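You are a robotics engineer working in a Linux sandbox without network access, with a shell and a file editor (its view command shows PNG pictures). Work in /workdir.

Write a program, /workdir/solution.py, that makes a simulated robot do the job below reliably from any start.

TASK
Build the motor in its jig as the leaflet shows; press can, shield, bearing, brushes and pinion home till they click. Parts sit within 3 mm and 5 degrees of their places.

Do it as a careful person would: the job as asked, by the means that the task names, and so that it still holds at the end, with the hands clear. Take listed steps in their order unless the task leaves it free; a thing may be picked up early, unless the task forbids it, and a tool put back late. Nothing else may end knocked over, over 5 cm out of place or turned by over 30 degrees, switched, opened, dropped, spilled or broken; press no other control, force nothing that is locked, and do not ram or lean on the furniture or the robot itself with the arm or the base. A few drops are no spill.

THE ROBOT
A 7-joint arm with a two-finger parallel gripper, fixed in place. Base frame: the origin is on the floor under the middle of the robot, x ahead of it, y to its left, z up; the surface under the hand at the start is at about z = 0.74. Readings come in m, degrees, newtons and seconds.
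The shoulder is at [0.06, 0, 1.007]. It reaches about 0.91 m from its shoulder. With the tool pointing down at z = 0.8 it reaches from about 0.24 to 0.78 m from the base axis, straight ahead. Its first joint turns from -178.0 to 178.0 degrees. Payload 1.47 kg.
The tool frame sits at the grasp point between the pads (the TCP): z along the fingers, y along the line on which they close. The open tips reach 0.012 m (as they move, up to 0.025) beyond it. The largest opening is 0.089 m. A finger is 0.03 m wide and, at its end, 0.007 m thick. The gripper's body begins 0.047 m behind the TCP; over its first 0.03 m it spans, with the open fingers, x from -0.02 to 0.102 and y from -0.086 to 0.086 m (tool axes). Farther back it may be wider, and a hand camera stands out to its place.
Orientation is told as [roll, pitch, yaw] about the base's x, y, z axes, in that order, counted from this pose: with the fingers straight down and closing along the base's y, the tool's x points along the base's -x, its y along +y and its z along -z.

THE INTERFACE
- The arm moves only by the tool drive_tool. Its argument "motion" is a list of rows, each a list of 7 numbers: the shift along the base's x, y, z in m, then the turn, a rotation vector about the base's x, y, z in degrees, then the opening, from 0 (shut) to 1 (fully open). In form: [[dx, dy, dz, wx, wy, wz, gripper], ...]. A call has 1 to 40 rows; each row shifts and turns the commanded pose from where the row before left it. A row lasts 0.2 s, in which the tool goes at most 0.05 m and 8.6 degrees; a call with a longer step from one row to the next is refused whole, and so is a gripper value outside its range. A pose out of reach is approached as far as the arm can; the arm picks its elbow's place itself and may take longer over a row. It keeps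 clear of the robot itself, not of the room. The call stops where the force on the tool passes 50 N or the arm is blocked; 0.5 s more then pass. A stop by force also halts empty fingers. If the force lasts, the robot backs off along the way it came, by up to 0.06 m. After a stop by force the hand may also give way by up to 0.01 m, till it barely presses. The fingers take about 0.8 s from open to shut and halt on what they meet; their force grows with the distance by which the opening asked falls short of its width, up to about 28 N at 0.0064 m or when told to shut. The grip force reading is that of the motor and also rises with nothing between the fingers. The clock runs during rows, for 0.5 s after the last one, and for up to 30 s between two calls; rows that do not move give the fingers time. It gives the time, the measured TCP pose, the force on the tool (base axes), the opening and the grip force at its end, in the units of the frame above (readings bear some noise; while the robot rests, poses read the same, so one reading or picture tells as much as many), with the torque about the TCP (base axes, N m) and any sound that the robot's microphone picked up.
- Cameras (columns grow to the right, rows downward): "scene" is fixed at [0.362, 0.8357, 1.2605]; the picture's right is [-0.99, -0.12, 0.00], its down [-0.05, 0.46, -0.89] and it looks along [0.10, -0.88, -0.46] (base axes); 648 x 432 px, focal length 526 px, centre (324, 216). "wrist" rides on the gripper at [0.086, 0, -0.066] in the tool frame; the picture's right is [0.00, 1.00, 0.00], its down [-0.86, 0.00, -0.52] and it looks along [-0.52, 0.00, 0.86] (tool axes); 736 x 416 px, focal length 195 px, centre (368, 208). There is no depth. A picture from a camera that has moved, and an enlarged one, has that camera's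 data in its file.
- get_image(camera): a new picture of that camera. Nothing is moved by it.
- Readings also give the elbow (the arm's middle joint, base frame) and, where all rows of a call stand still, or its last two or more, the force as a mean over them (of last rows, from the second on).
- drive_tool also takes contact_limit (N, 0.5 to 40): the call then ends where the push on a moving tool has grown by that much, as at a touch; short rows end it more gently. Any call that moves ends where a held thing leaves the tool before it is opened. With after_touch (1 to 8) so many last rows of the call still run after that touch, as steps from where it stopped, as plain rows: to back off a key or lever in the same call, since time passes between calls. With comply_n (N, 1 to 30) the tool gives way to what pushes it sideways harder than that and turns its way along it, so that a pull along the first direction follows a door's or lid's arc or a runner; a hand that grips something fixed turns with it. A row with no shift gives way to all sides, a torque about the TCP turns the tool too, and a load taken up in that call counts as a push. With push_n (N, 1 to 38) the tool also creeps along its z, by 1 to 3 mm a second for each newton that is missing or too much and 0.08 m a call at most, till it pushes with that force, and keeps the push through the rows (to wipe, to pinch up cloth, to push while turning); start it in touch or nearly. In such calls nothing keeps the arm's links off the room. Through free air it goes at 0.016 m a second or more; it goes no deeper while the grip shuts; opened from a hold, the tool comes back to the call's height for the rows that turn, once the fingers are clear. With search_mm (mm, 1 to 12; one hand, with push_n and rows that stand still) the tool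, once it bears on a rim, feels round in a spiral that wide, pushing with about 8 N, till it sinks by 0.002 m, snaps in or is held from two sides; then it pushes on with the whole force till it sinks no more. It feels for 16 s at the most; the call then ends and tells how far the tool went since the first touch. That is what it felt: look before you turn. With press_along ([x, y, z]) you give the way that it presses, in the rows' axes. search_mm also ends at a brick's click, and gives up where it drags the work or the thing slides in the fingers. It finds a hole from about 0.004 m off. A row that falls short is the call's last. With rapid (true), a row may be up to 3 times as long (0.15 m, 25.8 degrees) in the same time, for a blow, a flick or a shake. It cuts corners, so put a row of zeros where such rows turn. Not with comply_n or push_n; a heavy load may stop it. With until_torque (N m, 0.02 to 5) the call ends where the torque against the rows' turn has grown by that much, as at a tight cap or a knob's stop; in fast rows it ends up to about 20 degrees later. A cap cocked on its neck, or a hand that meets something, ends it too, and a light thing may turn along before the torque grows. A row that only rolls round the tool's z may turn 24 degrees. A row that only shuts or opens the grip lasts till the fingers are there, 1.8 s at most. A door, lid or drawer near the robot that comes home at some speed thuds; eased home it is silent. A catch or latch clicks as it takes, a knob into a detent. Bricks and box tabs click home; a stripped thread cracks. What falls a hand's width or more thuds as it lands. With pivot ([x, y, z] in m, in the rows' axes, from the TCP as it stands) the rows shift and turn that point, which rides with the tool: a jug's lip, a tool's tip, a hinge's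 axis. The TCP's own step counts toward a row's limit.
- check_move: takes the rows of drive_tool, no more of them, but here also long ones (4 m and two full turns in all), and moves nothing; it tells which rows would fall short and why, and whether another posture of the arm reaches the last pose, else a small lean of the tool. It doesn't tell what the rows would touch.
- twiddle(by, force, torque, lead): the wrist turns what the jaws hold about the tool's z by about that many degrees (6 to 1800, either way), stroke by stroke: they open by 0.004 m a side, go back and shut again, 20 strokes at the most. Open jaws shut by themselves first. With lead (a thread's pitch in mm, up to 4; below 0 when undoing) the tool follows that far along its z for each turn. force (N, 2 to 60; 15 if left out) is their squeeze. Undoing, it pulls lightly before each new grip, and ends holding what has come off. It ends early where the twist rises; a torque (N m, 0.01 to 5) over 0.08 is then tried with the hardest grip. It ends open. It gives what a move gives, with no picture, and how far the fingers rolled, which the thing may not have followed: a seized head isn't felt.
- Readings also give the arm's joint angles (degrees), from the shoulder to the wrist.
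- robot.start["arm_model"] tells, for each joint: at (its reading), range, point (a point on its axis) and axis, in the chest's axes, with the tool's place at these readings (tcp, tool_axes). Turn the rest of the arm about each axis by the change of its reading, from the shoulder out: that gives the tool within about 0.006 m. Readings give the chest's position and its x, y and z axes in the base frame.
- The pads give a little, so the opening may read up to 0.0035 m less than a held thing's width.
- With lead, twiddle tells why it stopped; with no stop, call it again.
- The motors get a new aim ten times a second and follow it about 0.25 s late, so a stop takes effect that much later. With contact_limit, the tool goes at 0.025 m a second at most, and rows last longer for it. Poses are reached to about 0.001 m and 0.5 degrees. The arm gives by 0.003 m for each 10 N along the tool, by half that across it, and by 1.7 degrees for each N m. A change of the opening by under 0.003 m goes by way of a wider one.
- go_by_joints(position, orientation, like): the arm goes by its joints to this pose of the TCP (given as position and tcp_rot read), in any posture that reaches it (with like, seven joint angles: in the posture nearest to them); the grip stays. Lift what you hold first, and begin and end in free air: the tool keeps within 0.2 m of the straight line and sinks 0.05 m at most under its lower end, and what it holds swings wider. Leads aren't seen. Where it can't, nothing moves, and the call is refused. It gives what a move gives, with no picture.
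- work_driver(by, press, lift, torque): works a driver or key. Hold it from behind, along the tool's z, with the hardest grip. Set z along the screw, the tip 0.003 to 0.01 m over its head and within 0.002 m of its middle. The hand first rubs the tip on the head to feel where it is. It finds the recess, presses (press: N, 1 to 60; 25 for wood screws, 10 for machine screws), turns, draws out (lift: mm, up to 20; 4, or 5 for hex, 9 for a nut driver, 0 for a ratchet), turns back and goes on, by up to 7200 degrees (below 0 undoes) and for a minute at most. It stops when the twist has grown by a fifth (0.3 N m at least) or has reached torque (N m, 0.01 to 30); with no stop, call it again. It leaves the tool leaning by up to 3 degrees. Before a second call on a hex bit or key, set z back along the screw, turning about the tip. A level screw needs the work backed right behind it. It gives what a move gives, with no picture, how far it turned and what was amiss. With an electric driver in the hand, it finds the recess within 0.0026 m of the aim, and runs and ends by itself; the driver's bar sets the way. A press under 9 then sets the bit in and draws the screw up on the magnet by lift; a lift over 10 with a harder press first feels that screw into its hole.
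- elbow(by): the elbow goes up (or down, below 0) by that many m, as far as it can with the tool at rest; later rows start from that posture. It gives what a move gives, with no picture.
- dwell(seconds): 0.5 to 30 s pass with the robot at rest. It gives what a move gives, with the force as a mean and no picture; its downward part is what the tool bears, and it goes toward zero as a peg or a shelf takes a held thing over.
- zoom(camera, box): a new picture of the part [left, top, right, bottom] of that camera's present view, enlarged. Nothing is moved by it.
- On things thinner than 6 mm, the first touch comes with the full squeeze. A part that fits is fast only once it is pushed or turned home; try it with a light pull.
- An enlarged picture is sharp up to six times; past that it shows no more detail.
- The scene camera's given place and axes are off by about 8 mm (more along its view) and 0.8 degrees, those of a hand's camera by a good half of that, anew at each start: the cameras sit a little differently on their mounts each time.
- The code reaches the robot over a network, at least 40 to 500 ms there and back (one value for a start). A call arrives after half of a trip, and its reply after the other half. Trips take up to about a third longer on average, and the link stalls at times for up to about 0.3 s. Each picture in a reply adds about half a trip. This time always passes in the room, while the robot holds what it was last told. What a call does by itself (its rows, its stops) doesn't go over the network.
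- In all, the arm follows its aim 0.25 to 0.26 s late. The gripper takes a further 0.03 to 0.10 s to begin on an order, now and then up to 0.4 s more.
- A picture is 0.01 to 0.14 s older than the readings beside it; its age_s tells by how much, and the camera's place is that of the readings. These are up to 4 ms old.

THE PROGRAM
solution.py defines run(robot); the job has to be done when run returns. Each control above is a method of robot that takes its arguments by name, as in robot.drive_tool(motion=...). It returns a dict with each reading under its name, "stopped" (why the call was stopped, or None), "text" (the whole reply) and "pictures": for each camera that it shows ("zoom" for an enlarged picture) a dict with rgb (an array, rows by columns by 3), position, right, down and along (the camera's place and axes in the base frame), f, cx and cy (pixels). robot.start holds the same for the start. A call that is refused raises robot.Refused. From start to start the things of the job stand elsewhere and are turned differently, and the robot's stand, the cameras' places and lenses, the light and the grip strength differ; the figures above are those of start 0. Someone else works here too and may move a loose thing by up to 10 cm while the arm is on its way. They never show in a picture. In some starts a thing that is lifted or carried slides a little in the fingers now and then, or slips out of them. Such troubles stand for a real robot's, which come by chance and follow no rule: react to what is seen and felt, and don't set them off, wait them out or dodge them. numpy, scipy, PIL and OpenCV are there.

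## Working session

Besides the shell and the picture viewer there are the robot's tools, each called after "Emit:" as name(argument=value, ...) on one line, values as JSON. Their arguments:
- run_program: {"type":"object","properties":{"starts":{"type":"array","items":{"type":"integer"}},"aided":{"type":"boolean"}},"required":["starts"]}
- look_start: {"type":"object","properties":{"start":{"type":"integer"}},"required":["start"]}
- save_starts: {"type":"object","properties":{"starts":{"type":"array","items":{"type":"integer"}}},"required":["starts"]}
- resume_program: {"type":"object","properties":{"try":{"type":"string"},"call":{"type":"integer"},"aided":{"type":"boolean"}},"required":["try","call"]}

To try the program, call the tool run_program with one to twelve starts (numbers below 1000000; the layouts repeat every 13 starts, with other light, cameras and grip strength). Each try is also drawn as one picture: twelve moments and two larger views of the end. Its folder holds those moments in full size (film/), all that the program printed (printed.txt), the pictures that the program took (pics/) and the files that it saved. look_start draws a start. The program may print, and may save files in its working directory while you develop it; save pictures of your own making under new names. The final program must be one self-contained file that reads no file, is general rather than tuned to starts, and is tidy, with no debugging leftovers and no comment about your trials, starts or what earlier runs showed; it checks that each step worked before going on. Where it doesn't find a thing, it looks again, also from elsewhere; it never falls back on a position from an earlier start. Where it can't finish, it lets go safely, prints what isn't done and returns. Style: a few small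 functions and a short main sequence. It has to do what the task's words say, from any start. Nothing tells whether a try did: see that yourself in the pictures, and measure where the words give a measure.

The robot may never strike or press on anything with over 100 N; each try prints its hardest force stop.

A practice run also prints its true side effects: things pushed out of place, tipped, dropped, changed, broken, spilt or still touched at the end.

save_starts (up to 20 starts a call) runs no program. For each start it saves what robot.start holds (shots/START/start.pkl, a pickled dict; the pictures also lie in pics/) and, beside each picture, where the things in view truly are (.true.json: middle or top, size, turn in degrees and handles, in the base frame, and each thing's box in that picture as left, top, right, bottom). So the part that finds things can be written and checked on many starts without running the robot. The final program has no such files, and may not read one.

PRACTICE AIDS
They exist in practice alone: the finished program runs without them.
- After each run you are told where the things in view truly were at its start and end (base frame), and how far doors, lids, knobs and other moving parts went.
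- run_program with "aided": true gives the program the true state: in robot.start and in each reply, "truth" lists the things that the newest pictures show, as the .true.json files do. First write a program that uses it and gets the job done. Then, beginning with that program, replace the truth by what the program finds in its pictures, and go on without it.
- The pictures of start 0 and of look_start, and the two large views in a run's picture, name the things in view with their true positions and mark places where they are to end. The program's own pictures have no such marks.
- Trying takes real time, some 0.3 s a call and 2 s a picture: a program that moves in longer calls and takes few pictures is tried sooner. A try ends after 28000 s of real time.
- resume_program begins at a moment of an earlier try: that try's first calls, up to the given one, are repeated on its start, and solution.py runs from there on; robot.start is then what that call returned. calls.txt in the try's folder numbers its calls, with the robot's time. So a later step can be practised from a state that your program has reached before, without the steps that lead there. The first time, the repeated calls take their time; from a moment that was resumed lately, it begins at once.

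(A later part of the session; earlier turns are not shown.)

```bash
cd /workdir && cat src/7_build.py src/9_run.py dev/head.py dev/tail_full.py dev/tail_res.py dev/off.py dev/common.py dev/summ.py dev/ed.py; ls runs/030_start29 runs/030_start29/pics | head -40
```

```text
# ---------------------------------------------------------------- building

ORDER = ("cap", "armature", "brush", "brush", "can", "spacer", "shield", "bearing", "pinion")
CLICKING = ("brush", "can", "shield", "bearing", "pinion")
# Each part's height in the jig, the turn that leaves it as good, and the length of its way in.
SEATS = {"cap": (20, 180, 15), "armature": (22.4, 15, 44), "can": (54.2, 360, 105),
         "spacer": (112.4, 15, 46), "shield": (109.4, 90, 50), "bearing": (122.4, 15, 37),
         "pinion": (138.2, 30, 21)}
TILTS = {"armature": (45, 40, 50), "brush": (12,)}
# The push on a held part, and how near its seat it must be to stay there by itself.
PUSHES = {"brush": (13, 4)}
# Where the fingertips are when they have pressed a part home.
TAMPS = {"cap": Pinch(41, 40, 1), "armature": Pinch(131, 0, 1), "brush": Pinch(-15.5, 0, 7.3),
         "can": Pinch(61, 48, 1), "spacer": Pinch(10.5, 11, 1), "shield": Pinch(20, 18, 1),
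         "bearing": Pinch(12, 13, 1), "pinion": Pinch(17, 6, 1)}


def seats(bench, name):
    """The poses in which the part is home, and the way out from there."""
    front = bench.jig.pose @ turn(z=-90)
    if name == "brush":
        pose = front @ turn(z=180 * bench.spare("brush")) @ shift(45.9, 0, 42.6) @ turn(y=-90)
        return [pose @ turn(z=angle) for angle in range(0, 360, 90)], -20 * pose[:3, 2]
    height, period, way = SEATS[name]
    return [front @ shift(z=height) @ turn(z=angle) for angle in range(0, 360, period)], way * UP


def plan_fitting(bench, room, thing):
    poses, way = seats(bench, thing.name)
    return plan(room, thing, lambda hold: poses, way, TILTS.get(thing.name, LEANS))


def plan_relay(bench, room, thing):
    """A move that leaves a part easier to fit; or None."""
    plan_next = plan_righting if fallen(thing) else plan_fitting
    return ((fallen(thing) and plan_righting(bench, room, thing))
            or plan_aside(bench, room, thing, lambda moved: plan_next(bench, room, moved)))


def make_way(bench, thing):
    """Move a part that cannot be fitted from where it lies, or else what is in its way."""
    def helps(*parts):
        room = Room(bench, thing, *parts)
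        return plan_fitting(bench, room, thing) or plan_relay(bench, room, thing)

    def nearness(other):
        return min(norm(other.middle - near.middle) for near in (thing, bench.jig))

    if move := plan_relay(bench, Room(bench, thing), thing):
        return move_aside(bench, thing, move)
    others = [other for other in bench.others(thing, *bench.built) if other.name in ORDER]
    others = sorted((other for other in others if nearness(other) < 250), key=nearness)
    if helps(*others):
        for other in itertools.chain(filter(helps, others), others):
            if move := plan_aside(bench, Room(bench, other), other):
                return move_aside(bench, other, move)
    raise Trouble(f"there is no way to take the {thing.name} to its place")


def in_seat(bench, name):
    """Look at the part's place from the side; returns the part, in a list, if it sits loosely there."""
    poses, way = seats(bench, name)
    guesses, slack = [Thing(name, pose) for pose in poses], (*0.7 + 5 * np.abs(way) / norm(way), 2, 2, 10)
    room = Room(bench)
    for _, tool in vantages(bench, guesses[0]):
        if not room.blind(tool, carry(poses[0], (0, 0, 0 if name == "brush" else SHAPES[name].height))):
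            travel(bench, tool)
            view = bench.arm.look(guesses[0].skin, 15)
            part, fit = locate(guesses, [view], slack, 8, bench.built)
            keep(view, [part], "seat")
            debug("in seat", name, round(fit, 2), gap(guesses[0].pose, part.pose))
            return [part] if fit > least_fit(name) + 0.1 else []
    return []


def find(bench, name):
    """The parts of this name that are not built in, sought where last seen and then all over."""
    for _ in range(2):
        places = [thing.middle for thing in bench.lost + bench.loose if thing.name == name]
        bench.lost = []
        for place in places + bench.spots:
            found = [thing for thing in bench.survey(place) if thing.name == name]
            if not found and norm((place - bench.jig.middle)[:2]) < 90:
                found = in_seat(bench, name) or [one for one in bench.survey_jig() if one.name == name]
            if found:
                return found
        bench.upset.add(name)
    raise Trouble(f"the {name} was not found")


def push(arm, home, out, force, feel=False):
    """Push inward till the force is met, feeling round a rim if asked; returns how far from home."""
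    if feel:
        arm.rows([np.zeros(6)] * 5, push_n=force, search_mm=4, press_along=(-out).tolist())
    elif not arm.drive(shift(*12 * out) @ home, pace=3, rest=0, contact_limit=6):
        arm.drive(shift(*-8 * out) @ home, pace=1, contact_limit=force)
    debug("push", force, feel, gap(home, arm.tool), arm.reading["wrist_force"])
    return gap(home, arm.tool)[:3] @ out


def tamp(bench, part):
    """Press a part that sits in its place home with the fingertips, and gauge that it is."""
    arm, room, way = bench.arm, Room(bench), seats(bench, part.name)[1]
    tips, out = TAMPS[part.name], way / norm(way)
    home = max(grasps(part, tips, 12 if part.name == "brush" else 0),
               key=lambda tool: min(room.ease(tool, tips.width, way), 8) - twist(tool) / 30)
    if part.name == "armature":
        home = home @ shift(y=3.7)  # one fingertip bears on the shaft's end, which would part the two
    arm.grip(tips.width)
    travel(bench, shift(*way + 8 * out) @ home)
    for force in 15, 22, 30:
        arm.settle(shift(*way + 8 * out) @ home)
        short = push(arm, home, out, force)
        if short < -2:
            arm.grip(tips.width + PLAY)
        arm.drive(shift(*way + 8 * out) @ home, pace=10)
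        if abs(short) < 2 and (arm.clicked or part.name not in CLICKING):
            return bench.built.append(part)
        if short < -2:
            break
    raise Trouble(f"the {part.name} could not be pressed home")


def insert(bench, seat):
    """Take the held part to its seat and press it home."""
    arm, held = bench.arm, bench.held
    way, (force, engaged) = seats(bench, held.name)[1], PUSHES.get(held.name, (8, 7))
    out = way / norm(way)
    travel(bench, shift(*way + 15 * UP) @ seat @ inv(held.pose))
    for _ in range(3):
        sight(bench)
        home = seat @ inv(held.pose)
        arm.drive(shift(*way) @ home)
        arm.settle(shift(*way) @ home)
        debug("hover", gap(shift(*way) @ home, arm.tool))
        for feel in False, True, True:
            short = push(arm, home, out, force + 4 * feel, feel)
            check_hold(bench)
            if short < engaged or arm.clicked:
                part = release(bench, way).at(seat)
                if abs(short) < 2 and (arm.clicked or held.name not in CLICKING):
                    return bench.built.append(part)
                bench.lose(part)
                return tamp(bench, part)
        arm.drive(shift(*way) @ home, pace=3, contact_limit=12)
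    raise Trouble(f"the {held.name} does not go in")


def attempt(bench, name):
    """Fit a part, or clear the way for it."""
    for other in {thing.name for thing in bench.lost} - {name}:
        find(bench, other)
    things = find(bench, name)
    if things[0] not in bench.loose:
        return tamp(bench, things[0].at(min(seats(bench, name)[0], key=lambda seat: norm(seat - things[0].pose))))
    for thing in things:
        if fallen(thing):
            continue
        if name in ("cap", "can", "shield"):
            study(bench, thing, SEATS[name][1])
        if move := plan_fitting(bench, Room(bench, thing), thing):
            take(bench, thing, move)
            return insert(bench, move.goal)
    return make_way(bench, things[0])


def fit_part(bench, name):
    count, bench.arm.clicked = len(bench.built), False
    for _ in range(10):
        try:
            attempt(bench, name)
        except Trouble as trouble:
            print(trouble)
            debug("TROUBLE", trouble, bench.arm.tool[:3, 3])
            let_go(bench)
        if len(bench.built) > count:
            bench.lost = []
            return
    raise Trouble(f"the {name} could not be fitted")


def map_bench(arm):
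    """Learn how the camera sits, and where the jig and the parts are."""
    views, jigs = circle_jig(arm)
    arm.mount, pose, _ = fit_mount(views, jigs)
    bench = Bench(arm, Thing("jig", pose))
    for spot in bench.spots[:4]:
        bench.survey(spot)
    if bench.missing(bench.loose):
        bench.survey(bench.jig.middle)
    if bench.missing(bench.loose):
        bench.survey_jig()
    arm.mount, bench.jig.pose, _ = fit_mount(views, jigs, feel_level(bench))
    for thing in bench.loose:
        thing.pose = bench.jig.pose @ inv(pose) @ thing.pose
    return bench


def run(robot):
    arm, left = Arm(robot), list(ORDER)
    try:
        bench = map_bench(arm)
        while left:
            fit_part(bench, left[0])
            left.pop(0)
    except Trouble as trouble:
        print(f"{trouble}; not fitted: {', '.join(left)}")
    arm.rise(WORK_AREA[2] + 260)


import pickle, time
np.set_printoptions(suppress=True, precision=2, linewidth=200)
KEPT = []
def debug(*a):
    with open('log.txt','a') as f: print(*a,file=f)
def keep(v, things, name):
    KEPT.append(dict(name=name, rgb=v.rgb, f=v.f, cx=v.centre[0]+.5, cy=v.centre[1]+.5, position=v.given[:3,3]/1000, right=v.given[:3,0], down=v.given[:3,1], along=v.given[:3,2], tool=v.tool, width=v.width, mount=inv(v.given)@v.pose, things=[(t.name,t.pose) for t in things]))
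def dump():
    pickle.dump(KEPT, open('pics.pkl','wb'))
class Counted:
    def __init__(s, robot, n=0): s.r=robot; s.n=n; s.start=robot.start; s.Refused=robot.Refused
    def __getattr__(s, k):
        if k in('r','n'): raise AttributeError(k)
        def f(**a):
            out=getattr(s.r,k)(**a); s.n+=1
            if out.get('stopped'): debug(f'   [{s.n}] STOP',out['stopped'][:150])
            if out.get('heard'): debug(f'   [{s.n}] HEARD',out['heard'])
            with open('texts.txt','a') as f: print(s.n,k,repr(out.get('text','')),file=f)
            return out
        return f
def save_state(b, tag):
    r=b.arm.robot
    st=dict(n=r.n,jig=b.jig.pose,built=[(t.name,t.pose) for t in b.built[1:]],loose=[(t.name,t.pose) for t in b.loose],walls=b.walls,mount=b.arm.mount,camera=b.arm.camera,start=r.start,opening=b.arm.opening,spots=b.spots,upset=b.upset)
    pickle.dump(st,open(f'state_{r.n}.pkl','wb')); debug('STATE',tag,r.n,'t',b.arm.reading['clock'],'cpu',round(time.process_time()))
def load_state(robot, path):
    st=pickle.load(open(path,'rb')); r=Counted(robot,st['n']); now=robot.start; r.start=st['start']
    arm=Arm(r); arm.reading=now; arm.mount=st['mount']; arm.camera=st['camera']; arm.opening=st['opening']
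    if 'position' not in now: arm.rows([np.zeros(6)])
    b=Bench(arm,Thing('jig',st['jig'])); b.built+=[Thing(*t) for t in st['built']]; b.loose=[Thing(*t) for t in st['loose']]; b.walls=st['walls']; b.spots=st.get('spots',b.spots); b.upset=st.get('upset',set())
    return b
def F(arm): return np.array(arm.reading['wrist_force'])

_run,_attempt,_map=run,attempt,map_bench
def attempt(b,name):
    save_state(b,name); return _attempt(b,name)
def map_bench(arm):
    b=_map(arm); debug('jig',gap(np.eye(4),b.jig.pose)); debug('loose',[(t.name,*t.middle.round().astype(int).tolist()) for t in b.loose]); return b
def run(robot):
    try: _run(Counted(robot))
    finally: dump(); debug('END cpu',round(time.process_time()))

_attempt=attempt
def attempt(b,name):
    save_state(b,name); return _attempt(b,name)
def run(robot):
    b=load_state(robot,'/workdir/runs/STATEPATH')
    try:
        for name in ORDER[len(b.built)-1:][:COUNT]: fit_part(b,name)
    finally: dump(); debug('END cpu',round(time.process_time()))
exec(open('/workdir/dev/common.py').read())
class Fake:
    Refused=Exception
    def __init__(s,start): s.start=start
def offline(path):
    st=pickle.load(open(path,'rb')); return load_state(Fake(st['start']),path)
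import pickle,glob,numpy as np,sys,time
src=''.join(open(f).read() for f in sorted(glob.glob('/workdir/src/[1-9]_*.py')))
src+=open("/workdir/dev/head.py").read()
exec(compile(src,'/workdir/solution.py','exec'))
from PIL import Image
np.set_printoptions(suppress=True,precision=2,linewidth=200)
def mkview(q,mount=None): return View(q,q.get('mount',np.eye(4)) if mount is None else mount,q['tool'],q['width'])
def overlay(v,things,k=2,blockers=None,crop=None):
    im=cv2.resize(v.rgb,None,fx=k,fy=k,interpolation=cv2.INTER_CUBIC); allp=[]
    for t in things:
        bl=[b for b in (things if blockers is None else blockers) if b is not t]
        p,n=v.edges(t,bl)
        if len(p)==0: continue
        px=(v.project(carry(t.pose,p))+.5)*k-.5; su=v.support(t,bl); allp.append(px)
        for q,s in zip(px,su): cv2.circle(im,(int(q[0]*16),int(q[1]*16)),20,(0,255,0) if s>.4 else (255,255,0) if s>0 else (255,0,255),-1,cv2.LINE_AA,4)
    if crop and allp:
        a=np.vstack(allp); lo=(a.min(0)-crop).clip(0).astype(int); hi=(a.max(0)+crop).astype(int); im=im[lo[1]:hi[1],lo[0]:hi[0]]
    return im
def sheet(ims,cols=3,w=500,h=None,path='/tmp/a.png'):
    h=h or int(w*416/736); out=[]
    for im in ims:
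        f=min(w/im.shape[1],h/im.shape[0]); im=cv2.resize(im,None,fx=f,fy=f,interpolation=cv2.INTER_AREA if f<1 else cv2.INTER_CUBIC)[:h,:w]
        c=np.zeros((h,w,3),np.uint8); c[:im.shape[0],:im.shape[1]]=im; out.append(c)
    while len(out)%cols: out.append(out[0]*0)
    Image.fromarray(np.vstack([np.hstack(out[i:i+cols]) for i in range(0,len(out),cols)])).save(path)
def load(run): return pickle.load(open(f'/workdir/runs/{run}/pics.pkl','rb'))
def things(q): return [Thing(n,p) for n,p in q['things']]
import sys,re,glob
# summ.py runprefix...: one line of events per run
for pre in sys.argv[1:]:
  for d in sorted(glob.glob(f'/workdir/runs/{pre}*'),key=lambda d:(d.split('/')[-1][:3],int(d.split('start')[-1]))):
    out=[]
    try: L=open(d+'/log.txt').read().split('\n')
    except: continue
    for l in L:
        w=l.replace('[',' ').replace(']',' ').split()
        if not w: continue
        if w[0]=='STATE': out.append(f'| {w[1]}@{w[2]}')
        elif w[0]=='grip' and w[4]!='0' and w[1] not in('brush',): out.append('t'+w[4])
        elif w[0]=='push': 
            v=list(map(float,w[3:6])); s=max(v,key=abs) if 0 else (v[2] if 'brush' not in [o for o in out if o.startswith('|')][-1] else v[1])
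            out.append(('F' if w[2]=='True' else 'T' if w[1] in('15','22','30') else 'p')+f'{s:.1f}')
        elif 'HEARD' in l: out.append('*'+l.split('HEARD ')[1].replace(', ','+'))
        elif w[0]=='TROUBLE': out.append('!!'+l[8:].split('[')[0][:70]+str(list(map(lambda x:round(float(x)),w[-3:]))))
        elif w[0]=='move': out.append('MOVE:'+w[2])
        elif w[0]=='sight':
            v=list(map(float,w[3:9])); u=list(map(float,w[10:16])); use=u if float(w[9])>float(w[2])+.08 else v
            if max(map(abs,use))>2: out.append('slid'+str([round(x,1) for x in use]))
        elif w[0]=='in': out.append('seat?'+w[3])
        elif w[0]=='END': out.append(l)
    print(d.split('/')[-1],' '.join(out)); print()
import os; os.chdir('/workdir')
def sub(path,a,b,n=1):
    s=open(path).read(); assert s.count(a)>=1,(path,a)
    if n==1: assert s.count(a)==1,(path,a,s.count(a))
    open(path,'w').write(s.replace(a,b))
def between(path,a,b,new):
    s=open(path).read(); i=s.index(a); j=s.index(b,i) if b else len(s); open(path,'w').write(s[:i]+new+s[j:])
runs/030_start29:
calls.txt
film
film.png
log.txt
pics
pics.pkl
printed.txt
solution.py
state_109.pkl
state_128.pkl
state_152.pkl
state_177.pkl
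state_202.pkl
state_225.pkl
state_245.pkl
state_49.pkl
state_75.pkl
state_84.pkl
texts.txt

runs/030_start29/pics:
000_scene.json
000_scene.png
000_wrist.json
000_wrist.png
003_zoom.json
003_zoom.png
007_zoom.json
007_zoom.png
011_zoom.json
011_zoom.png
014_zoom.json
014_zoom.png
018_zoom.json
018_zoom.png
022_zoom.json
022_zoom.png
025_zoom.json
025_zoom.png
```

```bash
cd /workdir && cp solution.py dev/solution_030b.py && printf 'def run(robot):\n    pass\n' > solution.py && grep -n -A40 'STATE can' runs/030_start29/log.txt | grep -v '  id\|tilts' | head -60; sed -n 150,205p runs/030_start29/texts.txt | cut -c1-330
```

```text
117:STATE can 152 t 299.1 cpu 23
118-confirm can 0.74 [-0.04 -0.18 -0.07 -0.02 -0.02  0.01]
119-study can 161 180 25.6
120-confirm can 0.76 [ 0.07 -0.07 -0.04 -0.01  0.01  0.5 ]
121-confirm can 0.77 [-0.47  0.26  0.05  0.02 -0.01 -0.27]
122-grip can 56.7 tilt 15 [ 0.88 -0.1   0.1  -0.21 -0.01 -0.02]
123-sight can 0.65 [-0.24  0.   -0.15  0.    0.11 -0.01] 0.65 [-0.34 -0.07 -0.24 -0.02  0.15 -0.03]
124-hover [-0.24 -0.4   0.41 -0.05 -0.06  0.05]
125-   [175] STOP stopped in row 18: the force on the tool changed by as much as was asked; the commanded pose now lies on the row's line, as far along as the tool got
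126-   [175] HEARD snap
127-push 8 False [-0.04 -0.7  -0.29  0.02  0.01 -0.03] [1.0, 0.1, -2.9]
128-STATE spacer 177 t 364.4 cpu 26
129-confirm spacer 0.88 [-0.95 -0.32  0.04  0.    0.01 -0.  ]
130-grip spacer 13.4 tilt 15 [-0.73 -0.52  0.93 -0.1   0.16 -0.05]
131-sight spacer 0.75 [ 0.17 -0.23 -0.65  0.29 -0.64 -0.  ] 0.75 [ 0.33 -0.2  -0.45  0.35 -0.89 -0.01]
132-hover [-0.11  0.1  -0.68  0.09  0.14 -0.06]
133-   [199] STOP stopped in row 10: the force on the tool changed by as much as was asked; the commanded pose now lies on the row's line, as far along as the tool got
134-push 8 False [ 1.79  0.6  24.42 -0.19  0.06  0.17] [-0.4, -0.3, 0.5]
135-   [200] HEARD pop
136-push 12 True [ 2.39  0.6  -1.78 -0.13 -0.54  0.54] [-0.9, 0.0, 7.3]
137-STATE shield 202 t 429.9 cpu 28
138-confirm shield 0.82 [-0.86 -0.29  0.1  -0.01  0.04 -0.46]
139-study shield 39 0 20.3
140-confirm shield 0.82 [0.04 0.03 0.06 0.   0.02 0.06]
141-confirm shield 0.81 [ 0.25  0.49 -0.12 -0.02 -0.03  0.05]
142-grip shield 56.9 tilt 0 [-0.08  0.22 -0.23 -0.53  0.21 -0.04]
143-sight shield 0.68 [-0.04  0.11 -0.43  0.01  0.1   0.04] 0.68 [-0.04  0.11 -0.43  0.01  0.11  0.04]
144-hover [-0.29 -0.18  0.12  0.15  0.24 -0.08]
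145-   [223] STOP stopped in row 18: the force on the tool changed by as much as was asked; the commanded pose now lies on the row's line, as far along as the tool got
146-   [223] HEARD snap
147-push 8 False [ 0.51  0.12 -0.38  0.08 -0.29  0.12] [0.4, 0.5, 0.3]
148-STATE bearing 225 t 479.0 cpu 29
149-confirm bearing 0.79 [-0.52  0.24  0.03 -0.01  0.   -0.  ]
150-grip bearing 22.0 tilt 0 [-0.3  -0.38  0.76  0.31 -0.3  -0.  ]
151-sight bearing 0.82 [-0.09  0.3  -0.08  0.07 -0.24  0.  ] 0.82 [-0.12  0.3  -0.12  0.07 -0.23 -0.  ]
152-hover [-0.1  -0.23  0.05 -0.2  -0.02 -0.16]
153-   [243] STOP stopped in row 16: the force on the tool changed by as much as was asked; the commanded pose now lies on the row's line, as far along as the tool got
154-   [243] HEARD snap
155-push 8 False [ 0.2   0.17 -0.15  0.14 -0.13  0.04] [1.3, 0.1, 0.9]
156-STATE pinion 245 t 519.3 cpu 30
157-confirm pinion 0.6 [-0.39  0.14  0.01 -0.    0.   -1.56]
150 drive_tool "clock: 294.6\nposition: [0.5891, 0.1988, 0.8065]\ntcp_rot: [0.2, -11.2, -89.4]\nwrist_force: [3.7, 9.2, -1.3]\nmean force: [4.26, 8.97, -1.46]\nft_torque: [0.26, -0.1, 0.11]\nwidth: 0.015\ngrasp_force: 27.9\njoint angles: [7.7, 33.9, 19.4, 98.9, -25.6, 56.1, -50.4]\nelbow: [0.2607, 0.045, 1.223]\njoints allow a t
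151 drive_tool "clock: 297.0\nposition: [0.5891, 0.1994, 0.8057]\ntcp_rot: [0.2, -11.2, -89.4]\nwrist_force: [0.2, -0.6, 0.2]\nmean force: [0.17, -0.06, -0.22]\nft_torque: [0.0, 0.01, 0.01]\nwidth: 0.0267\ngrasp_force: 0.1\njoint angles: [7.8, 34.0, 19.3, 98.8, -25.6, 56.1, -50.3]\nelbow: [0.2613, 0.0439, 1.2231]\njoints allow a
152 drive_tool "clock: 299.1\nposition: [0.5869, 0.2117, 0.8252]\ntcp_rot: [-0.2, -11.5, -89.8]\nwrist_force: [-0.5, 0.1, 0.4]\nmean force: [-0.18, 0.07, 0.29]\nft_torque: [0.0, 0.0, 0.01]\nwidth: 0.0267\ngrasp_force: 0.1\njoint angles: [9.0, 33.2, 19.9, 96.5, -24.5, 59.8, -49.9]\nelbow: [0.2556, 0.0486, 1.2241]\njoints allow a 
153 drive_tool "clock: 301.3\nposition: [0.5874, 0.2124, 0.9938]\ntcp_rot: [-0.2, -11.5, -89.8]\nwrist_force: [0.3, 0.1, 0.1]\nft_torque: [-0.01, -0.01, -0.01]\nwidth: 0.0267\ngrasp_force: 0.0\njoint angles: [9.1, 24.4, 22.2, 81.6, -19.0, 82.2, -56.5]\nelbow: [0.2206, 0.0467, 1.2553]\njoints allow a turn about the tool's z of: [
154 go_by_joints 'clock: 304.3\nposition: [0.6686, 0.364, 1.0464]\ntcp_rot: [-0.1, 13.2, -179.9]\nwrist_force: [0.5, 0.3, -0.9]\nft_torque: [-0.04, 0.03, 0.02]\nwidth: 0.0267\ngrasp_force: 0.0\njoint angles: [31.7, 47.6, 4.1, 37.6, -10.4, 83.9, 34.2]\nelbow: [0.2755, 0.135, 1.1659]\nchest position: [0.0, 0.0001, 1.007]\nchest ax
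155 drive_tool "clock: 305.7\nposition: [0.6687, 0.3639, 1.0463]\ntcp_rot: [-0.1, 13.2, -179.9]\nwrist_force: [-1.0, 0.8, -0.6]\nmean force: [-0.18, 0.06, 0.09]\nft_torque: [-0.03, -0.02, 0.04]\nwidth: 0.0267\ngrasp_force: 0.0\njoint angles: [31.7, 47.6, 4.1, 37.7, -10.4, 83.8, 34.2]\nelbow: [0.2729, 0.1375, 1.1678]\njoints allo
156 zoom '1.73 times; it has an f, cx and cy of its own'
157 drive_tool "clock: 313.4\nposition: [0.7037, 0.3742, 0.8891]\ntcp_rot: [0.0, -26.0, -18.6]\nwrist_force: [-0.3, 0.0, -0.4]\nmean force: [0.0, -0.2, 0.02]\nft_torque: [0.0, -0.01, 0.0]\nwidth: 0.0267\ngrasp_force: 0.1\njoint angles: [27.6, 51.2, 14.2, 60.8, -38.2, 58.2, -108.6]\nelbow: [0.2884, 0.1315, 1.1528]\njoints allow a
158 zoom '3.68 times; it has an f, cx and cy of its own'
159 drive_tool "clock: 318.3\nposition: [0.7037, 0.3742, 0.8892]\ntcp_rot: [0.0, -26.0, -18.7]\nwrist_force: [0.6, 0.4, -0.4]\nmean force: [-0.11, 0.19, -0.06]\nft_torque: [-0.03, 0.0, 0.0]\nwidth: 0.0682\ngrasp_force: 0.0\njoint angles: [27.6, 51.2, 14.2, 60.8, -38.2, 58.2, -108.6]\nelbow: [0.2884, 0.1315, 1.1528]\njoints allow
160 drive_tool "clock: 325.0\nposition: [0.7352, 0.3623, 0.8726]\ntcp_rot: [0.1, 15.0, -171.1]\nwrist_force: [-0.1, 0.1, 0.0]\nmean force: [0.04, 0.04, -0.14]\nft_torque: [0.03, 0.02, -0.03]\nwidth: 0.0682\ngrasp_force: 0.1\njoint angles: [29.8, 61.1, -0.4, 43.2, -5.7, 61.8, 22.9]\nelbow: [0.3039, 0.1372, 1.1004]\njoints allow a
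161 zoom '4.38 times; it has an f, cx and cy of its own'
162 drive_tool "clock: 327.0\nposition: [0.7353, 0.3623, 0.8727]\ntcp_rot: [0.1, 15.0, -171.1]\nwrist_force: [-0.3, 0.7, -0.2]\nmean force: [0.39, 0.2, -0.01]\nft_torque: [0.02, -0.01, 0.01]\nwidth: 0.0682\ngrasp_force: 0.0\njoint angles: [29.8, 61.1, -0.4, 43.2, -5.7, 61.8, 22.9]\nelbow: [0.3039, 0.1372, 1.1004]\njoints allow a
163 drive_tool "clock: 328.5\nposition: [0.7359, 0.3629, 0.8727]\ntcp_rot: [0.1, 15.0, -171.6]\nwrist_force: [0.8, -0.4, -0.4]\nmean force: [0.35, 0.09, -0.23]\nft_torque: [-0.04, 0.0, -0.02]\nwidth: 0.0682\ngrasp_force: 0.0\njoint angles: [29.9, 61.8, -0.6, 42.0, -5.7, 62.4, 23.4]\nelbow: [0.3037, 0.1405, 1.0986]\njoints allow 
164 drive_tool "clock: 329.9\nposition: [0.7345, 0.3631, 0.8727]\ntcp_rot: [-0.3, 14.7, -171.7]\nwrist_force: [0.1, -0.3, 0.3]\nmean force: [-0.27, -0.19, 0.31]\nft_torque: [-0.01, -0.03, 0.0]\nwidth: 0.0682\ngrasp_force: 0.1\njoint angles: [29.8, 61.2, -0.3, 42.9, -5.4, 62.1, 23.3]\nelbow: [0.3063, 0.1429, 1.1024]\njoints allow
165 drive_tool "clock: 334.4\nposition: [0.734, 0.363, 0.7946]\ntcp_rot: [0.0, 15.3, -171.6]\nwrist_force: [0.0, -0.8, 0.4]\nmean force: [0.07, 0.1, -0.03]\nft_torque: [-0.02, 0.0, 0.02]\nwidth: 0.0682\ngrasp_force: 0.0\njoint angles: [30.0, 64.6, -0.9, 49.8, -6.0, 51.5, 24.6]\nelbow: [0.3056, 0.1411, 1.085]\njoints allow a turn
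166 drive_tool "clock: 335.8\nposition: [0.734, 0.363, 0.7948]\ntcp_rot: [0.0, 15.3, -171.2]\nwrist_force: [0.0, -0.9, 0.1]\nmean force: [0.34, -0.01, 0.1]\nft_torque: [0.03, -0.01, -0.01]\nwidth: 0.0682\ngrasp_force: 0.1\njoint angles: [29.9, 64.5, -0.7, 50.0, -6.0, 51.4, 24.0]\nelbow: [0.311, 0.1428, 1.0876]\njoints allow a tu
167 drive_tool "clock: 337.3\nposition: [0.7351, 0.3635, 0.7935]\ntcp_rot: [-0.3, 14.7, -171.5]\nwrist_force: [-0.8, 0.8, -0.9]\nmean force: [0.05, -0.02, 0.34]\nft_torque: [0.0, 0.01, 0.01]\nwidth: 0.0682\ngrasp_force: 0.0\njoint angles: [29.8, 65.8, -0.5, 47.6, -5.7, 52.9, 24.0]\nelbow: [0.3102, 0.1465, 1.0788]\njoints allow a
168 drive_tool "clock: 338.8\nposition: [0.7356, 0.3625, 0.7946]\ntcp_rot: [0.2, 15.0, -171.4]\nwrist_force: [0.2, -0.4, 0.6]\nmean force: [0.14, -0.25, -0.02]\nft_torque: [-0.03, 0.01, 0.05]\nwidth: 0.0682\ngrasp_force: 0.1\njoint angles: [29.9, 65.6, -0.8, 47.8, -6.0, 52.8, 24.2]\nelbow: [0.3087, 0.1437, 1.077]\njoints allow a
169 drive_tool "clock: 341.0\nposition: [0.7356, 0.3627, 0.7947]\ntcp_rot: [0.2, 15.0, -171.4]\nwrist_force: [-1.0, -0.7, 0.4]\nmean force: [-0.02, -0.05, 0.11]\nft_torque: [0.02, 0.06, 0.04]\nwidth: 0.0567\ngrasp_force: 27.8\njoint angles: [29.9, 65.6, -0.8, 47.8, -6.0, 52.8, 24.2]\nelbow: [0.3087, 0.1437, 1.077]\njoints allow 
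170 drive_tool "clock: 345.7\nposition: [0.5853, 0.1503, 0.9695]\ntcp_rot: [0.1, 15.1, -135.0]\nwrist_force: [1.2, 0.4, -3.9]\nmean force: [-0.47, -0.25, -3.91]\nft_torque: [0.01, 0.0, 0.04]\nwidth: 0.0567\ngrasp_force: 27.6\njoint angles: [3.6, 5.7, 10.2, 114.0, 9.0, 47.8, -36.7]\nelbow: [0.1407, 0.0147, 1.2929]\njoints allow a
171 zoom '2.49 times; it has an f, cx and cy of its own'
172 drive_tool "clock: 347.8\nposition: [0.5885, 0.1489, 0.9534]\ntcp_rot: [0.4, 15.1, -134.9]\nwrist_force: [0.6, 0.4, -2.7]\nmean force: [0.28, -0.33, -3.9]\nft_torque: [0.0, 0.02, 0.03]\nwidth: 0.0567\ngrasp_force: 27.4\njoint angles: [3.6, 7.1, 10.1, 115.1, 8.8, 45.1, -37.0]\nelbow: [0.1471, 0.0155, 1.2886]\njoints allow a t
173 drive_tool "clock: 349.2\nposition: [0.5878, 0.1485, 0.9544]\ntcp_rot: [0.4, 15.1, -134.9]\nwrist_force: [-0.8, -0.3, -4.1]\nmean force: [0.09, -0.26, -3.69]\nft_torque: [0.0, 0.0, 0.01]\nwidth: 0.0567\ngrasp_force: 27.9\njoint angles: [3.6, 6.9, 10.1, 115.1, 8.9, 45.3, -37.1]\nelbow: [0.145, 0.015, 1.2871]\njoints allow a t
174 drive_tool "clock: 356.5\nposition: [0.5903, 0.1473, 0.862]\ntcp_rot: [0.4, 15.1, -134.9]\nwrist_force: [-0.5, 0.9, -3.7]\nft_torque: [0.03, 0.01, 0.02]\nwidth: 0.0567\ngrasp_force: 27.7\njoint angles: [3.8, 15.2, 10.3, 120.9, 9.4, 31.4, -39.1]\nelbow: [0.1868, 0.0154, 1.2763]\njoints allow a turn about the tool's z of: [250
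175 drive_tool "clock: 360.8\nposition: [0.588, 0.1482, 0.8487]\ntcp_rot: [0.3, 15.1, -135.0]\nwrist_force: [1.0, 0.1, -2.9]\nft_torque: [0.04, 0.05, 0.01]\nwidth: 0.0567\ngrasp_force: 27.8\njoint angles: [3.8, 16.4, 10.5, 121.8, 9.6, 29.3, -39.3]\nelbow: [0.1902, 0.0174, 1.2742]\njoints allow a turn about the tool's z of: [250.
176 drive_tool "clock: 362.3\nposition: [0.588, 0.1482, 0.8488]\ntcp_rot: [0.3, 15.1, -135.0]\nwrist_force: [0.1, -1.2, 0.0]\nmean force: [-0.14, -0.04, -0.7]\nft_torque: [0.0, 0.0, 0.0]\nwidth: 0.0689\ngrasp_force: 0.0\njoint angles: [3.8, 16.4, 10.5, 121.8, 9.6, 29.3, -39.3]\nelbow: [0.1902, 0.0174, 1.2742]\njoints allow a tur
177 drive_tool "clock: 364.4\nposition: [0.5886, 0.1462, 0.8897]\ntcp_rot: [0.3, 15.1, -135.0]\nwrist_force: [0.0, 0.1, 0.3]\nmean force: [0.08, -0.24, -0.15]\nft_torque: [0.03, 0.02, 0.02]\nwidth: 0.0689\ngrasp_force: 0.1\njoint angles: [3.4, 12.2, 10.4, 119.9, 9.5, 35.4, -38.7]\nelbow: [0.1678, 0.0173, 1.283]\njoints allow a t
178 drive_tool "clock: 366.1\nposition: [0.5881, 0.1488, 0.9934]\ntcp_rot: [0.3, 15.1, -135.0]\nwrist_force: [0.0, 0.5, 0.3]\nft_torque: [-0.01, 0.01, -0.02]\nwidth: 0.0689\ngrasp_force: 0.0\njoint angles: [3.2, 4.8, 10.2, 111.1, 8.7, 51.4, -36.3]\nelbow: [0.1372, 0.0136, 1.2973]\njoints allow a turn about the tool's z of: [210.
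179 go_by_joints 'clock: 368.6\nposition: [0.4285, 0.1685, 1.0461]\ntcp_rot: [0.3, 13.2, -179.6]\nwrist_force: [0.2, 0.3, -0.2]\nft_torque: [-0.03, 0.0, -0.01]\nwidth: 0.0689\ngrasp_force: 0.1\njoint angles: [28.2, -23.7, -0.4, 130.5, -7.3, 61.8, 30.3]\nelbow: [-0.003, -0.0354, 1.296]\nchest position: [0.0, 0.0001, 1.007]\nchest
180 drive_tool "clock: 370.1\nposition: [0.4288, 0.1685, 1.0462]\ntcp_rot: [0.2, 13.2, -179.6]\nwrist_force: [0.8, -0.1, 0.0]\nmean force: [-0.02, -0.16, -0.06]\nft_torque: [0.0, 0.03, -0.04]\nwidth: 0.0689\ngrasp_force: 0.1\njoint angles: [28.2, -23.6, -0.4, 130.4, -7.2, 61.8, 30.2]\nelbow: [-0.003, -0.0354, 1.296]\njoints allo
181 zoom '1.73 times; it has an f, cx and cy of its own'
182 drive_tool "clock: 373.5\nposition: [0.4288, 0.1685, 1.0462]\ntcp_rot: [0.2, 13.2, -179.6]\nwrist_force: [0.4, -0.3, -0.3]\nmean force: [-0.09, -0.07, -0.18]\nft_torque: [-0.03, 0.03, -0.02]\nwidth: 0.0264\ngrasp_force: 0.2\njoint angles: [28.2, -23.6, -0.4, 130.4, -7.2, 61.8, 30.2]\nelbow: [-0.003, -0.0354, 1.296]\njoints a
183 drive_tool "clock: 378.2\nposition: [0.4991, 0.1637, 0.7971]\ntcp_rot: [-0.2, 14.7, 119.6]\nwrist_force: [-0.2, -0.3, 0.9]\nmean force: [0.19, 0.02, -0.2]\nft_torque: [0.04, -0.02, -0.01]\nwidth: 0.0264\ngrasp_force: 0.0\njoint angles: [21.6, 15.5, 3.4, 129.1, -26.5, 36.9, 106.8]\nelbow: [0.18, 0.0508, 1.2757]\njoints allow 
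184 zoom '5.98 times; it has an f, cx and cy of its own'
185 drive_tool "clock: 380.2\nposition: [0.4988, 0.1663, 0.7986]\ntcp_rot: [-0.3, 15.2, 120.1]\nwrist_force: [-0.3, -0.5, -0.2]\nmean force: [0.17, -0.09, -0.15]\nft_torque: [0.01, 0.02, 0.01]\nwidth: 0.0264\ngrasp_force: 0.0\njoint angles: [22.1, 15.4, 3.4, 129.0, -27.2, 37.2, 107.2]\nelbow: [0.1766, 0.0523, 1.2758]\njoints all
186 drive_tool "clock: 381.7\nposition: [0.4982, 0.1672, 0.7972]\ntcp_rot: [0.2, 15.3, 120.2]\nwrist_force: [-0.1, -0.5, 0.1]\nmean force: [0.12, -0.01, 0.13]\nft_torque: [-0.02, -0.01, 0.01]\nwidth: 0.0264\ngrasp_force: 0.0\njoint angles: [22.2, 15.8, 3.5, 128.6, -27.0, 37.8, 107.2]\nelbow: [0.1789, 0.0516, 1.2744]\njoints allo
187 drive_tool "clock: 383.2\nposition: [0.4991, 0.1663, 0.7971]\ntcp_rot: [0.3, 14.8, 119.7]\nwrist_force: [0.1, -0.1, -0.2]\nmean force: [-0.05, -0.21, 0.2]\nft_torque: [0.01, -0.04, -0.04]\nwidth: 0.0264\ngrasp_force: 0.1\njoint angles: [21.8, 15.9, 3.6, 128.4, -26.2, 37.8, 106.7]\nelbow: [0.1805, 0.052, 1.2768]\njoints allow
188 drive_tool "clock: 385.6\nposition: [0.4978, 0.1664, 0.7701]\ntcp_rot: [-0.2, 14.7, 120.1]\nwrist_force: [0.3, -0.2, -0.2]\nmean force: [0.08, 0.04, -0.14]\nft_torque: [0.0, -0.02, -0.01]\nwidth: 0.0264\ngrasp_force: 0.1\njoint angles: [22.4, 19.3, 2.4, 129.2, -29.0, 33.4, 109.1]\nelbow: [0.1945, 0.0562, 1.2665]\njoints allo
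189 drive_tool "clock: 387.1\nposition: [0.4982, 0.1655, 0.7713]\ntcp_rot: [-0.2, 15.2, 120.1]\nwrist_force: [-1.0, -0.5, 0.3]\nmean force: [-0.07, -0.08, -0.19]\nft_torque: [0.01, 0.04, 0.04]\nwidth: 0.0264\ngrasp_force: 0.1\njoint angles: [22.7, 19.1, 2.2, 129.2, -29.6, 33.6, 109.7]\nelbow: [0.1927, 0.0602, 1.2695]\njoints all
190 drive_tool "clock: 388.6\nposition: [0.498, 0.167, 0.7694]\ntcp_rot: [0.2, 15.0, 120.0]\nwrist_force: [-0.1, 0.5, 0.6]\nmean force: [0.03, 0.44, 0.03]\nft_torque: [-0.03, -0.01, -0.02]\nwidth: 0.0264\ngrasp_force: 0.0\njoint angles: [22.7, 19.6, 2.4, 128.7, -29.0, 34.0, 109.4]\nelbow: [0.1954, 0.0613, 1.2644]\njoints allow a
191 drive_tool "clock: 390.0\nposition: [0.4975, 0.1654, 0.7713]\ntcp_rot: [0.2, 15.0, 120.0]\nwrist_force: [-0.6, -0.7, -0.2]\nmean force: [-0.19, -0.1, 0.08]\nft_torque: [0.0, -0.03, 0.02]\nwidth: 0.0264\ngrasp_force: 0.0\njoint angles: [22.5, 19.2, 2.4, 129.0, -28.9, 34.1, 109.2]\nelbow: [0.1946, 0.057, 1.268]\njoints allow a
192 drive_tool "clock: 391.7\nposition: [0.4976, 0.1654, 0.7712]\ntcp_rot: [0.2, 15.0, 120.0]\nwrist_force: [0.0, -1.3, 0.8]\nmean force: [-0.08, -0.17, 0.06]\nft_torque: [-0.02, 0.02, -0.02]\nwidth: 0.0134\ngrasp_force: 28.3\njoint angles: [22.5, 19.2, 2.4, 129.0, -28.9, 34.1, 109.2]\nelbow: [0.192, 0.0601, 1.2632]\njoints allo
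193 drive_tool "clock: 397.6\nposition: [0.5921, 0.1512, 0.9442]\ntcp_rot: [-0.2, 15.1, -165.2]\nwrist_force: [0.4, -0.1, 0.0]\nmean force: [0.08, 0.03, -0.23]\nft_torque: [-0.01, 0.0, 0.02]\nwidth: 0.0134\ngrasp_force: 27.9\njoint angles: [7.9, 7.2, 8.2, 117.0, -1.8, 40.7, 2.3]\nelbow: [0.1496, 0.0201, 1.292]\njoints allow a tu
194 zoom '5.94 times; it has an f, cx and cy of its own'
195 drive_tool "clock: 399.7\nposition: [0.5918, 0.1509, 0.9307]\ntcp_rot: [0.7, 14.4, -165.0]\nwrist_force: [0.3, 0.1, -0.2]\nmean force: [0.3, -0.1, 0.05]\nft_torque: [-0.03, 0.0, -0.08]\nwidth: 0.0134\ngrasp_force: 28.1\njoint angles: [8.3, 8.6, 8.0, 117.4, -3.4, 39.8, 3.5]\nelbow: [0.1563, 0.0226, 1.2884]\njoints allow a tur
196 drive_tool "clock: 401.1\nposition: [0.5919, 0.1508, 0.9307]\ntcp_rot: [0.2, 14.2, -165.1]\nwrist_force: [0.0, 0.4, 0.6]\nmean force: [-0.02, -0.05, -0.2]\nft_torque: [-0.04, 0.0, 0.01]\nwidth: 0.0134\ngrasp_force: 27.5\njoint angles: [8.1, 8.7, 8.1, 117.2, -2.6, 40.0, 2.9]\nelbow: [0.1521, 0.0193, 1.2874]\njoints allow a tu
197 drive_tool "clock: 402.6\nposition: [0.5913, 0.1516, 0.9309]\ntcp_rot: [0.2, 14.2, -165.1]\nwrist_force: [0.2, 0.4, 0.3]\nmean force: [-0.17, -0.25, -0.32]\nft_torque: [-0.03, -0.02, 0.04]\nwidth: 0.0134\ngrasp_force: 28.0\njoint angles: [8.2, 8.6, 8.1, 117.3, -2.6, 40.0, 3.0]\nelbow: [0.1544, 0.0213, 1.2869]\njoints allow a
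198 drive_tool "clock: 404.1\nposition: [0.5917, 0.1515, 0.9296]\ntcp_rot: [0.2, 14.2, -165.1]\nwrist_force: [1.0, 1.0, -0.3]\nmean force: [0.06, -0.05, 0.12]\nft_torque: [-0.01, 0.0, 0.01]\nwidth: 0.0134\ngrasp_force: 27.6\njoint angles: [8.2, 8.8, 8.1, 117.3, -2.7, 39.9, 3.1]\nelbow: [0.1532, 0.0228, 1.2881]\njoints allow a tu
199 drive_tool "clock: 406.9\nposition: [0.5936, 0.152, 0.9087]\ntcp_rot: [0.5, 14.2, -164.8]\nwrist_force: [-0.4, -0.3, 0.5]\nft_torque: [-0.03, 0.03, -0.02]\nwidth: 0.0134\ngrasp_force: 27.5\njoint angles: [8.4, 10.8, 7.9, 118.4, -3.6, 36.8, 3.5]\nelbow: [0.1627, 0.0243, 1.2844]\njoints allow a turn about the tool's z of: [180
200 drive_tool "clock: 425.9\nposition: [0.5942, 0.152, 0.8825]\ntcp_rot: [0.6, 14.8, -164.4]\nwrist_force: [-0.9, 0.0, 7.3]\nmean force: [-1.35, -0.62, 7.11]\nft_torque: [0.06, 0.03, 0.02]\nwidth: 0.0134\ngrasp_force: 27.8\njoint angles: [8.5, 13.1, 7.7, 120.4, -4.5, 31.9, 3.8]\nelbow: [0.1792, 0.0235, 1.2825]\njoints allow a t
201 drive_tool "clock: 427.8\nposition: [0.594, 0.152, 0.8825]\ntcp_rot: [0.6, 14.8, -164.4]\nwrist_force: [0.2, -0.6, 0.9]\nmean force: [0.2, -0.1, 0.5]\nft_torque: [0.01, -0.04, -0.02]\nwidth: 0.026\ngrasp_force: 0.0\njoint angles: [8.5, 13.0, 7.7, 120.5, -4.5, 31.9, 3.7]\nelbow: [0.1741, 0.0247, 1.2801]\njoints allow a turn a
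202 drive_tool "clock: 429.9\nposition: [0.5925, 0.15, 0.9171]\ntcp_rot: [0.8, 14.3, -164.8]\nwrist_force: [0.3, -0.1, 0.0]\nmean force: [0.01, -0.26, 0.03]\nft_torque: [-0.02, 0.0, -0.02]\nwidth: 0.026\ngrasp_force: 0.1\njoint angles: [8.4, 9.7, 7.9, 118.3, -3.7, 37.8, 3.6]\nelbow: [0.1603, 0.0194, 1.2871]\njoints allow a turn 
203 drive_tool "clock: 431.4\nposition: [0.5923, 0.1502, 0.9943]\ntcp_rot: [0.8, 14.3, -164.8]\nwrist_force: [-1.1, 0.0, -0.3]\nft_torque: [0.01, -0.03, 0.01]\nwidth: 0.026\ngrasp_force: 0.2\njoint angles: [8.2, 4.8, 8.2, 111.2, -2.2, 49.8, 2.4]\nelbow: [0.1338, 0.0183, 1.2954]\njoints allow a turn about the tool's z of: [170.0,
204 go_by_joints 'clock: 433.6\nposition: [0.5045, -0.1103, 1.0457]\ntcp_rot: [0.2, 13.2, -179.8]\nwrist_force: [0.4, 0.1, -0.3]\nft_torque: [0.01, -0.04, -0.01]\nwidth: 0.026\ngrasp_force: 0.0\njoint angles: [-14.4, -14.0, -0.9, 122.5, 3.6, 58.9, -17.0]\nelbow: [0.0436, 0.0028, 1.3064]\nchest position: [0.0, 0.0001, 1.007]\nche
205 drive_tool "clock: 435.9\nposition: [0.5042, -0.1106, 1.0461]\ntcp_rot: [0.2, 13.2, -179.8]\nwrist_force: [0.0, -0.3, 0.2]\nmean force: [0.23, -0.08, 0.13]\nft_torque: [0.01, 0.01, -0.01]\nwidth: 0.026\ngrasp_force: 0.1\njoint angles: [-14.4, -14.1, -0.9, 122.4, 3.7, 59.0, -17.1]\nelbow: [0.0436, 0.0028, 1.3064]\njoints allo
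```

Emit:
resume_program(try="030_start29", call=177)

```text
start 29: the program ran to its end; ended at 365 s after 0 calls; force stops 0; side effects: none; picture: runs/031_start29/film.png
truly, at the start (base frame, m): brush end cap middle [0.548, 0.268, 0.76], turned -108.0 degrees; wound armature middle [0.675, 0.189, 0.759], turned -25.0 degrees; brass spacer middle [0.498, 0.168, 0.745], turned 175.0 degrees; motor can middle [0.738, 0.363, 0.77], turned -126.0 degrees; front shield middle [0.573, -0.111, 0.749], turned -63.0 degrees; front bearing middle [0.709, 0.042, 0.745], turned -167.0 degrees; brush cartridge middle [0.437, 0.063, 0.747], turned -8.0 degrees; brush cartridge middle [0.585, -0.005, 0.747], turned 6.0 degrees; motor pinion middle [0.652, 0.026, 0.748], turned -144.0 degrees
truly, at the end (base frame, m): brush end cap middle [0.59, 0.15, 0.78], turned -89.0 degrees; wound armature middle [0.59, 0.15, 0.827], turned -107.0 degrees; brass spacer middle [0.498, 0.168, 0.745], turned 175.0 degrees; motor can middle [0.59, 0.15, 0.824], turned -90.0 degrees; front shield middle [0.573, -0.111, 0.749], turned -63.0 degrees; front bearing middle [0.709, 0.042, 0.745], turned -167.0 degrees; brush cartridge middle [0.589, 0.18, 0.783], turned -179.0 degrees; motor pinion middle [0.652, 0.026, 0.748], turned -144.0 degrees; armature stand middle [0.59, 0.385, 0.756], turned -90.0 degrees; leaflet middle [0.889, 0.023, 0.873], turned -101.0 degrees
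```

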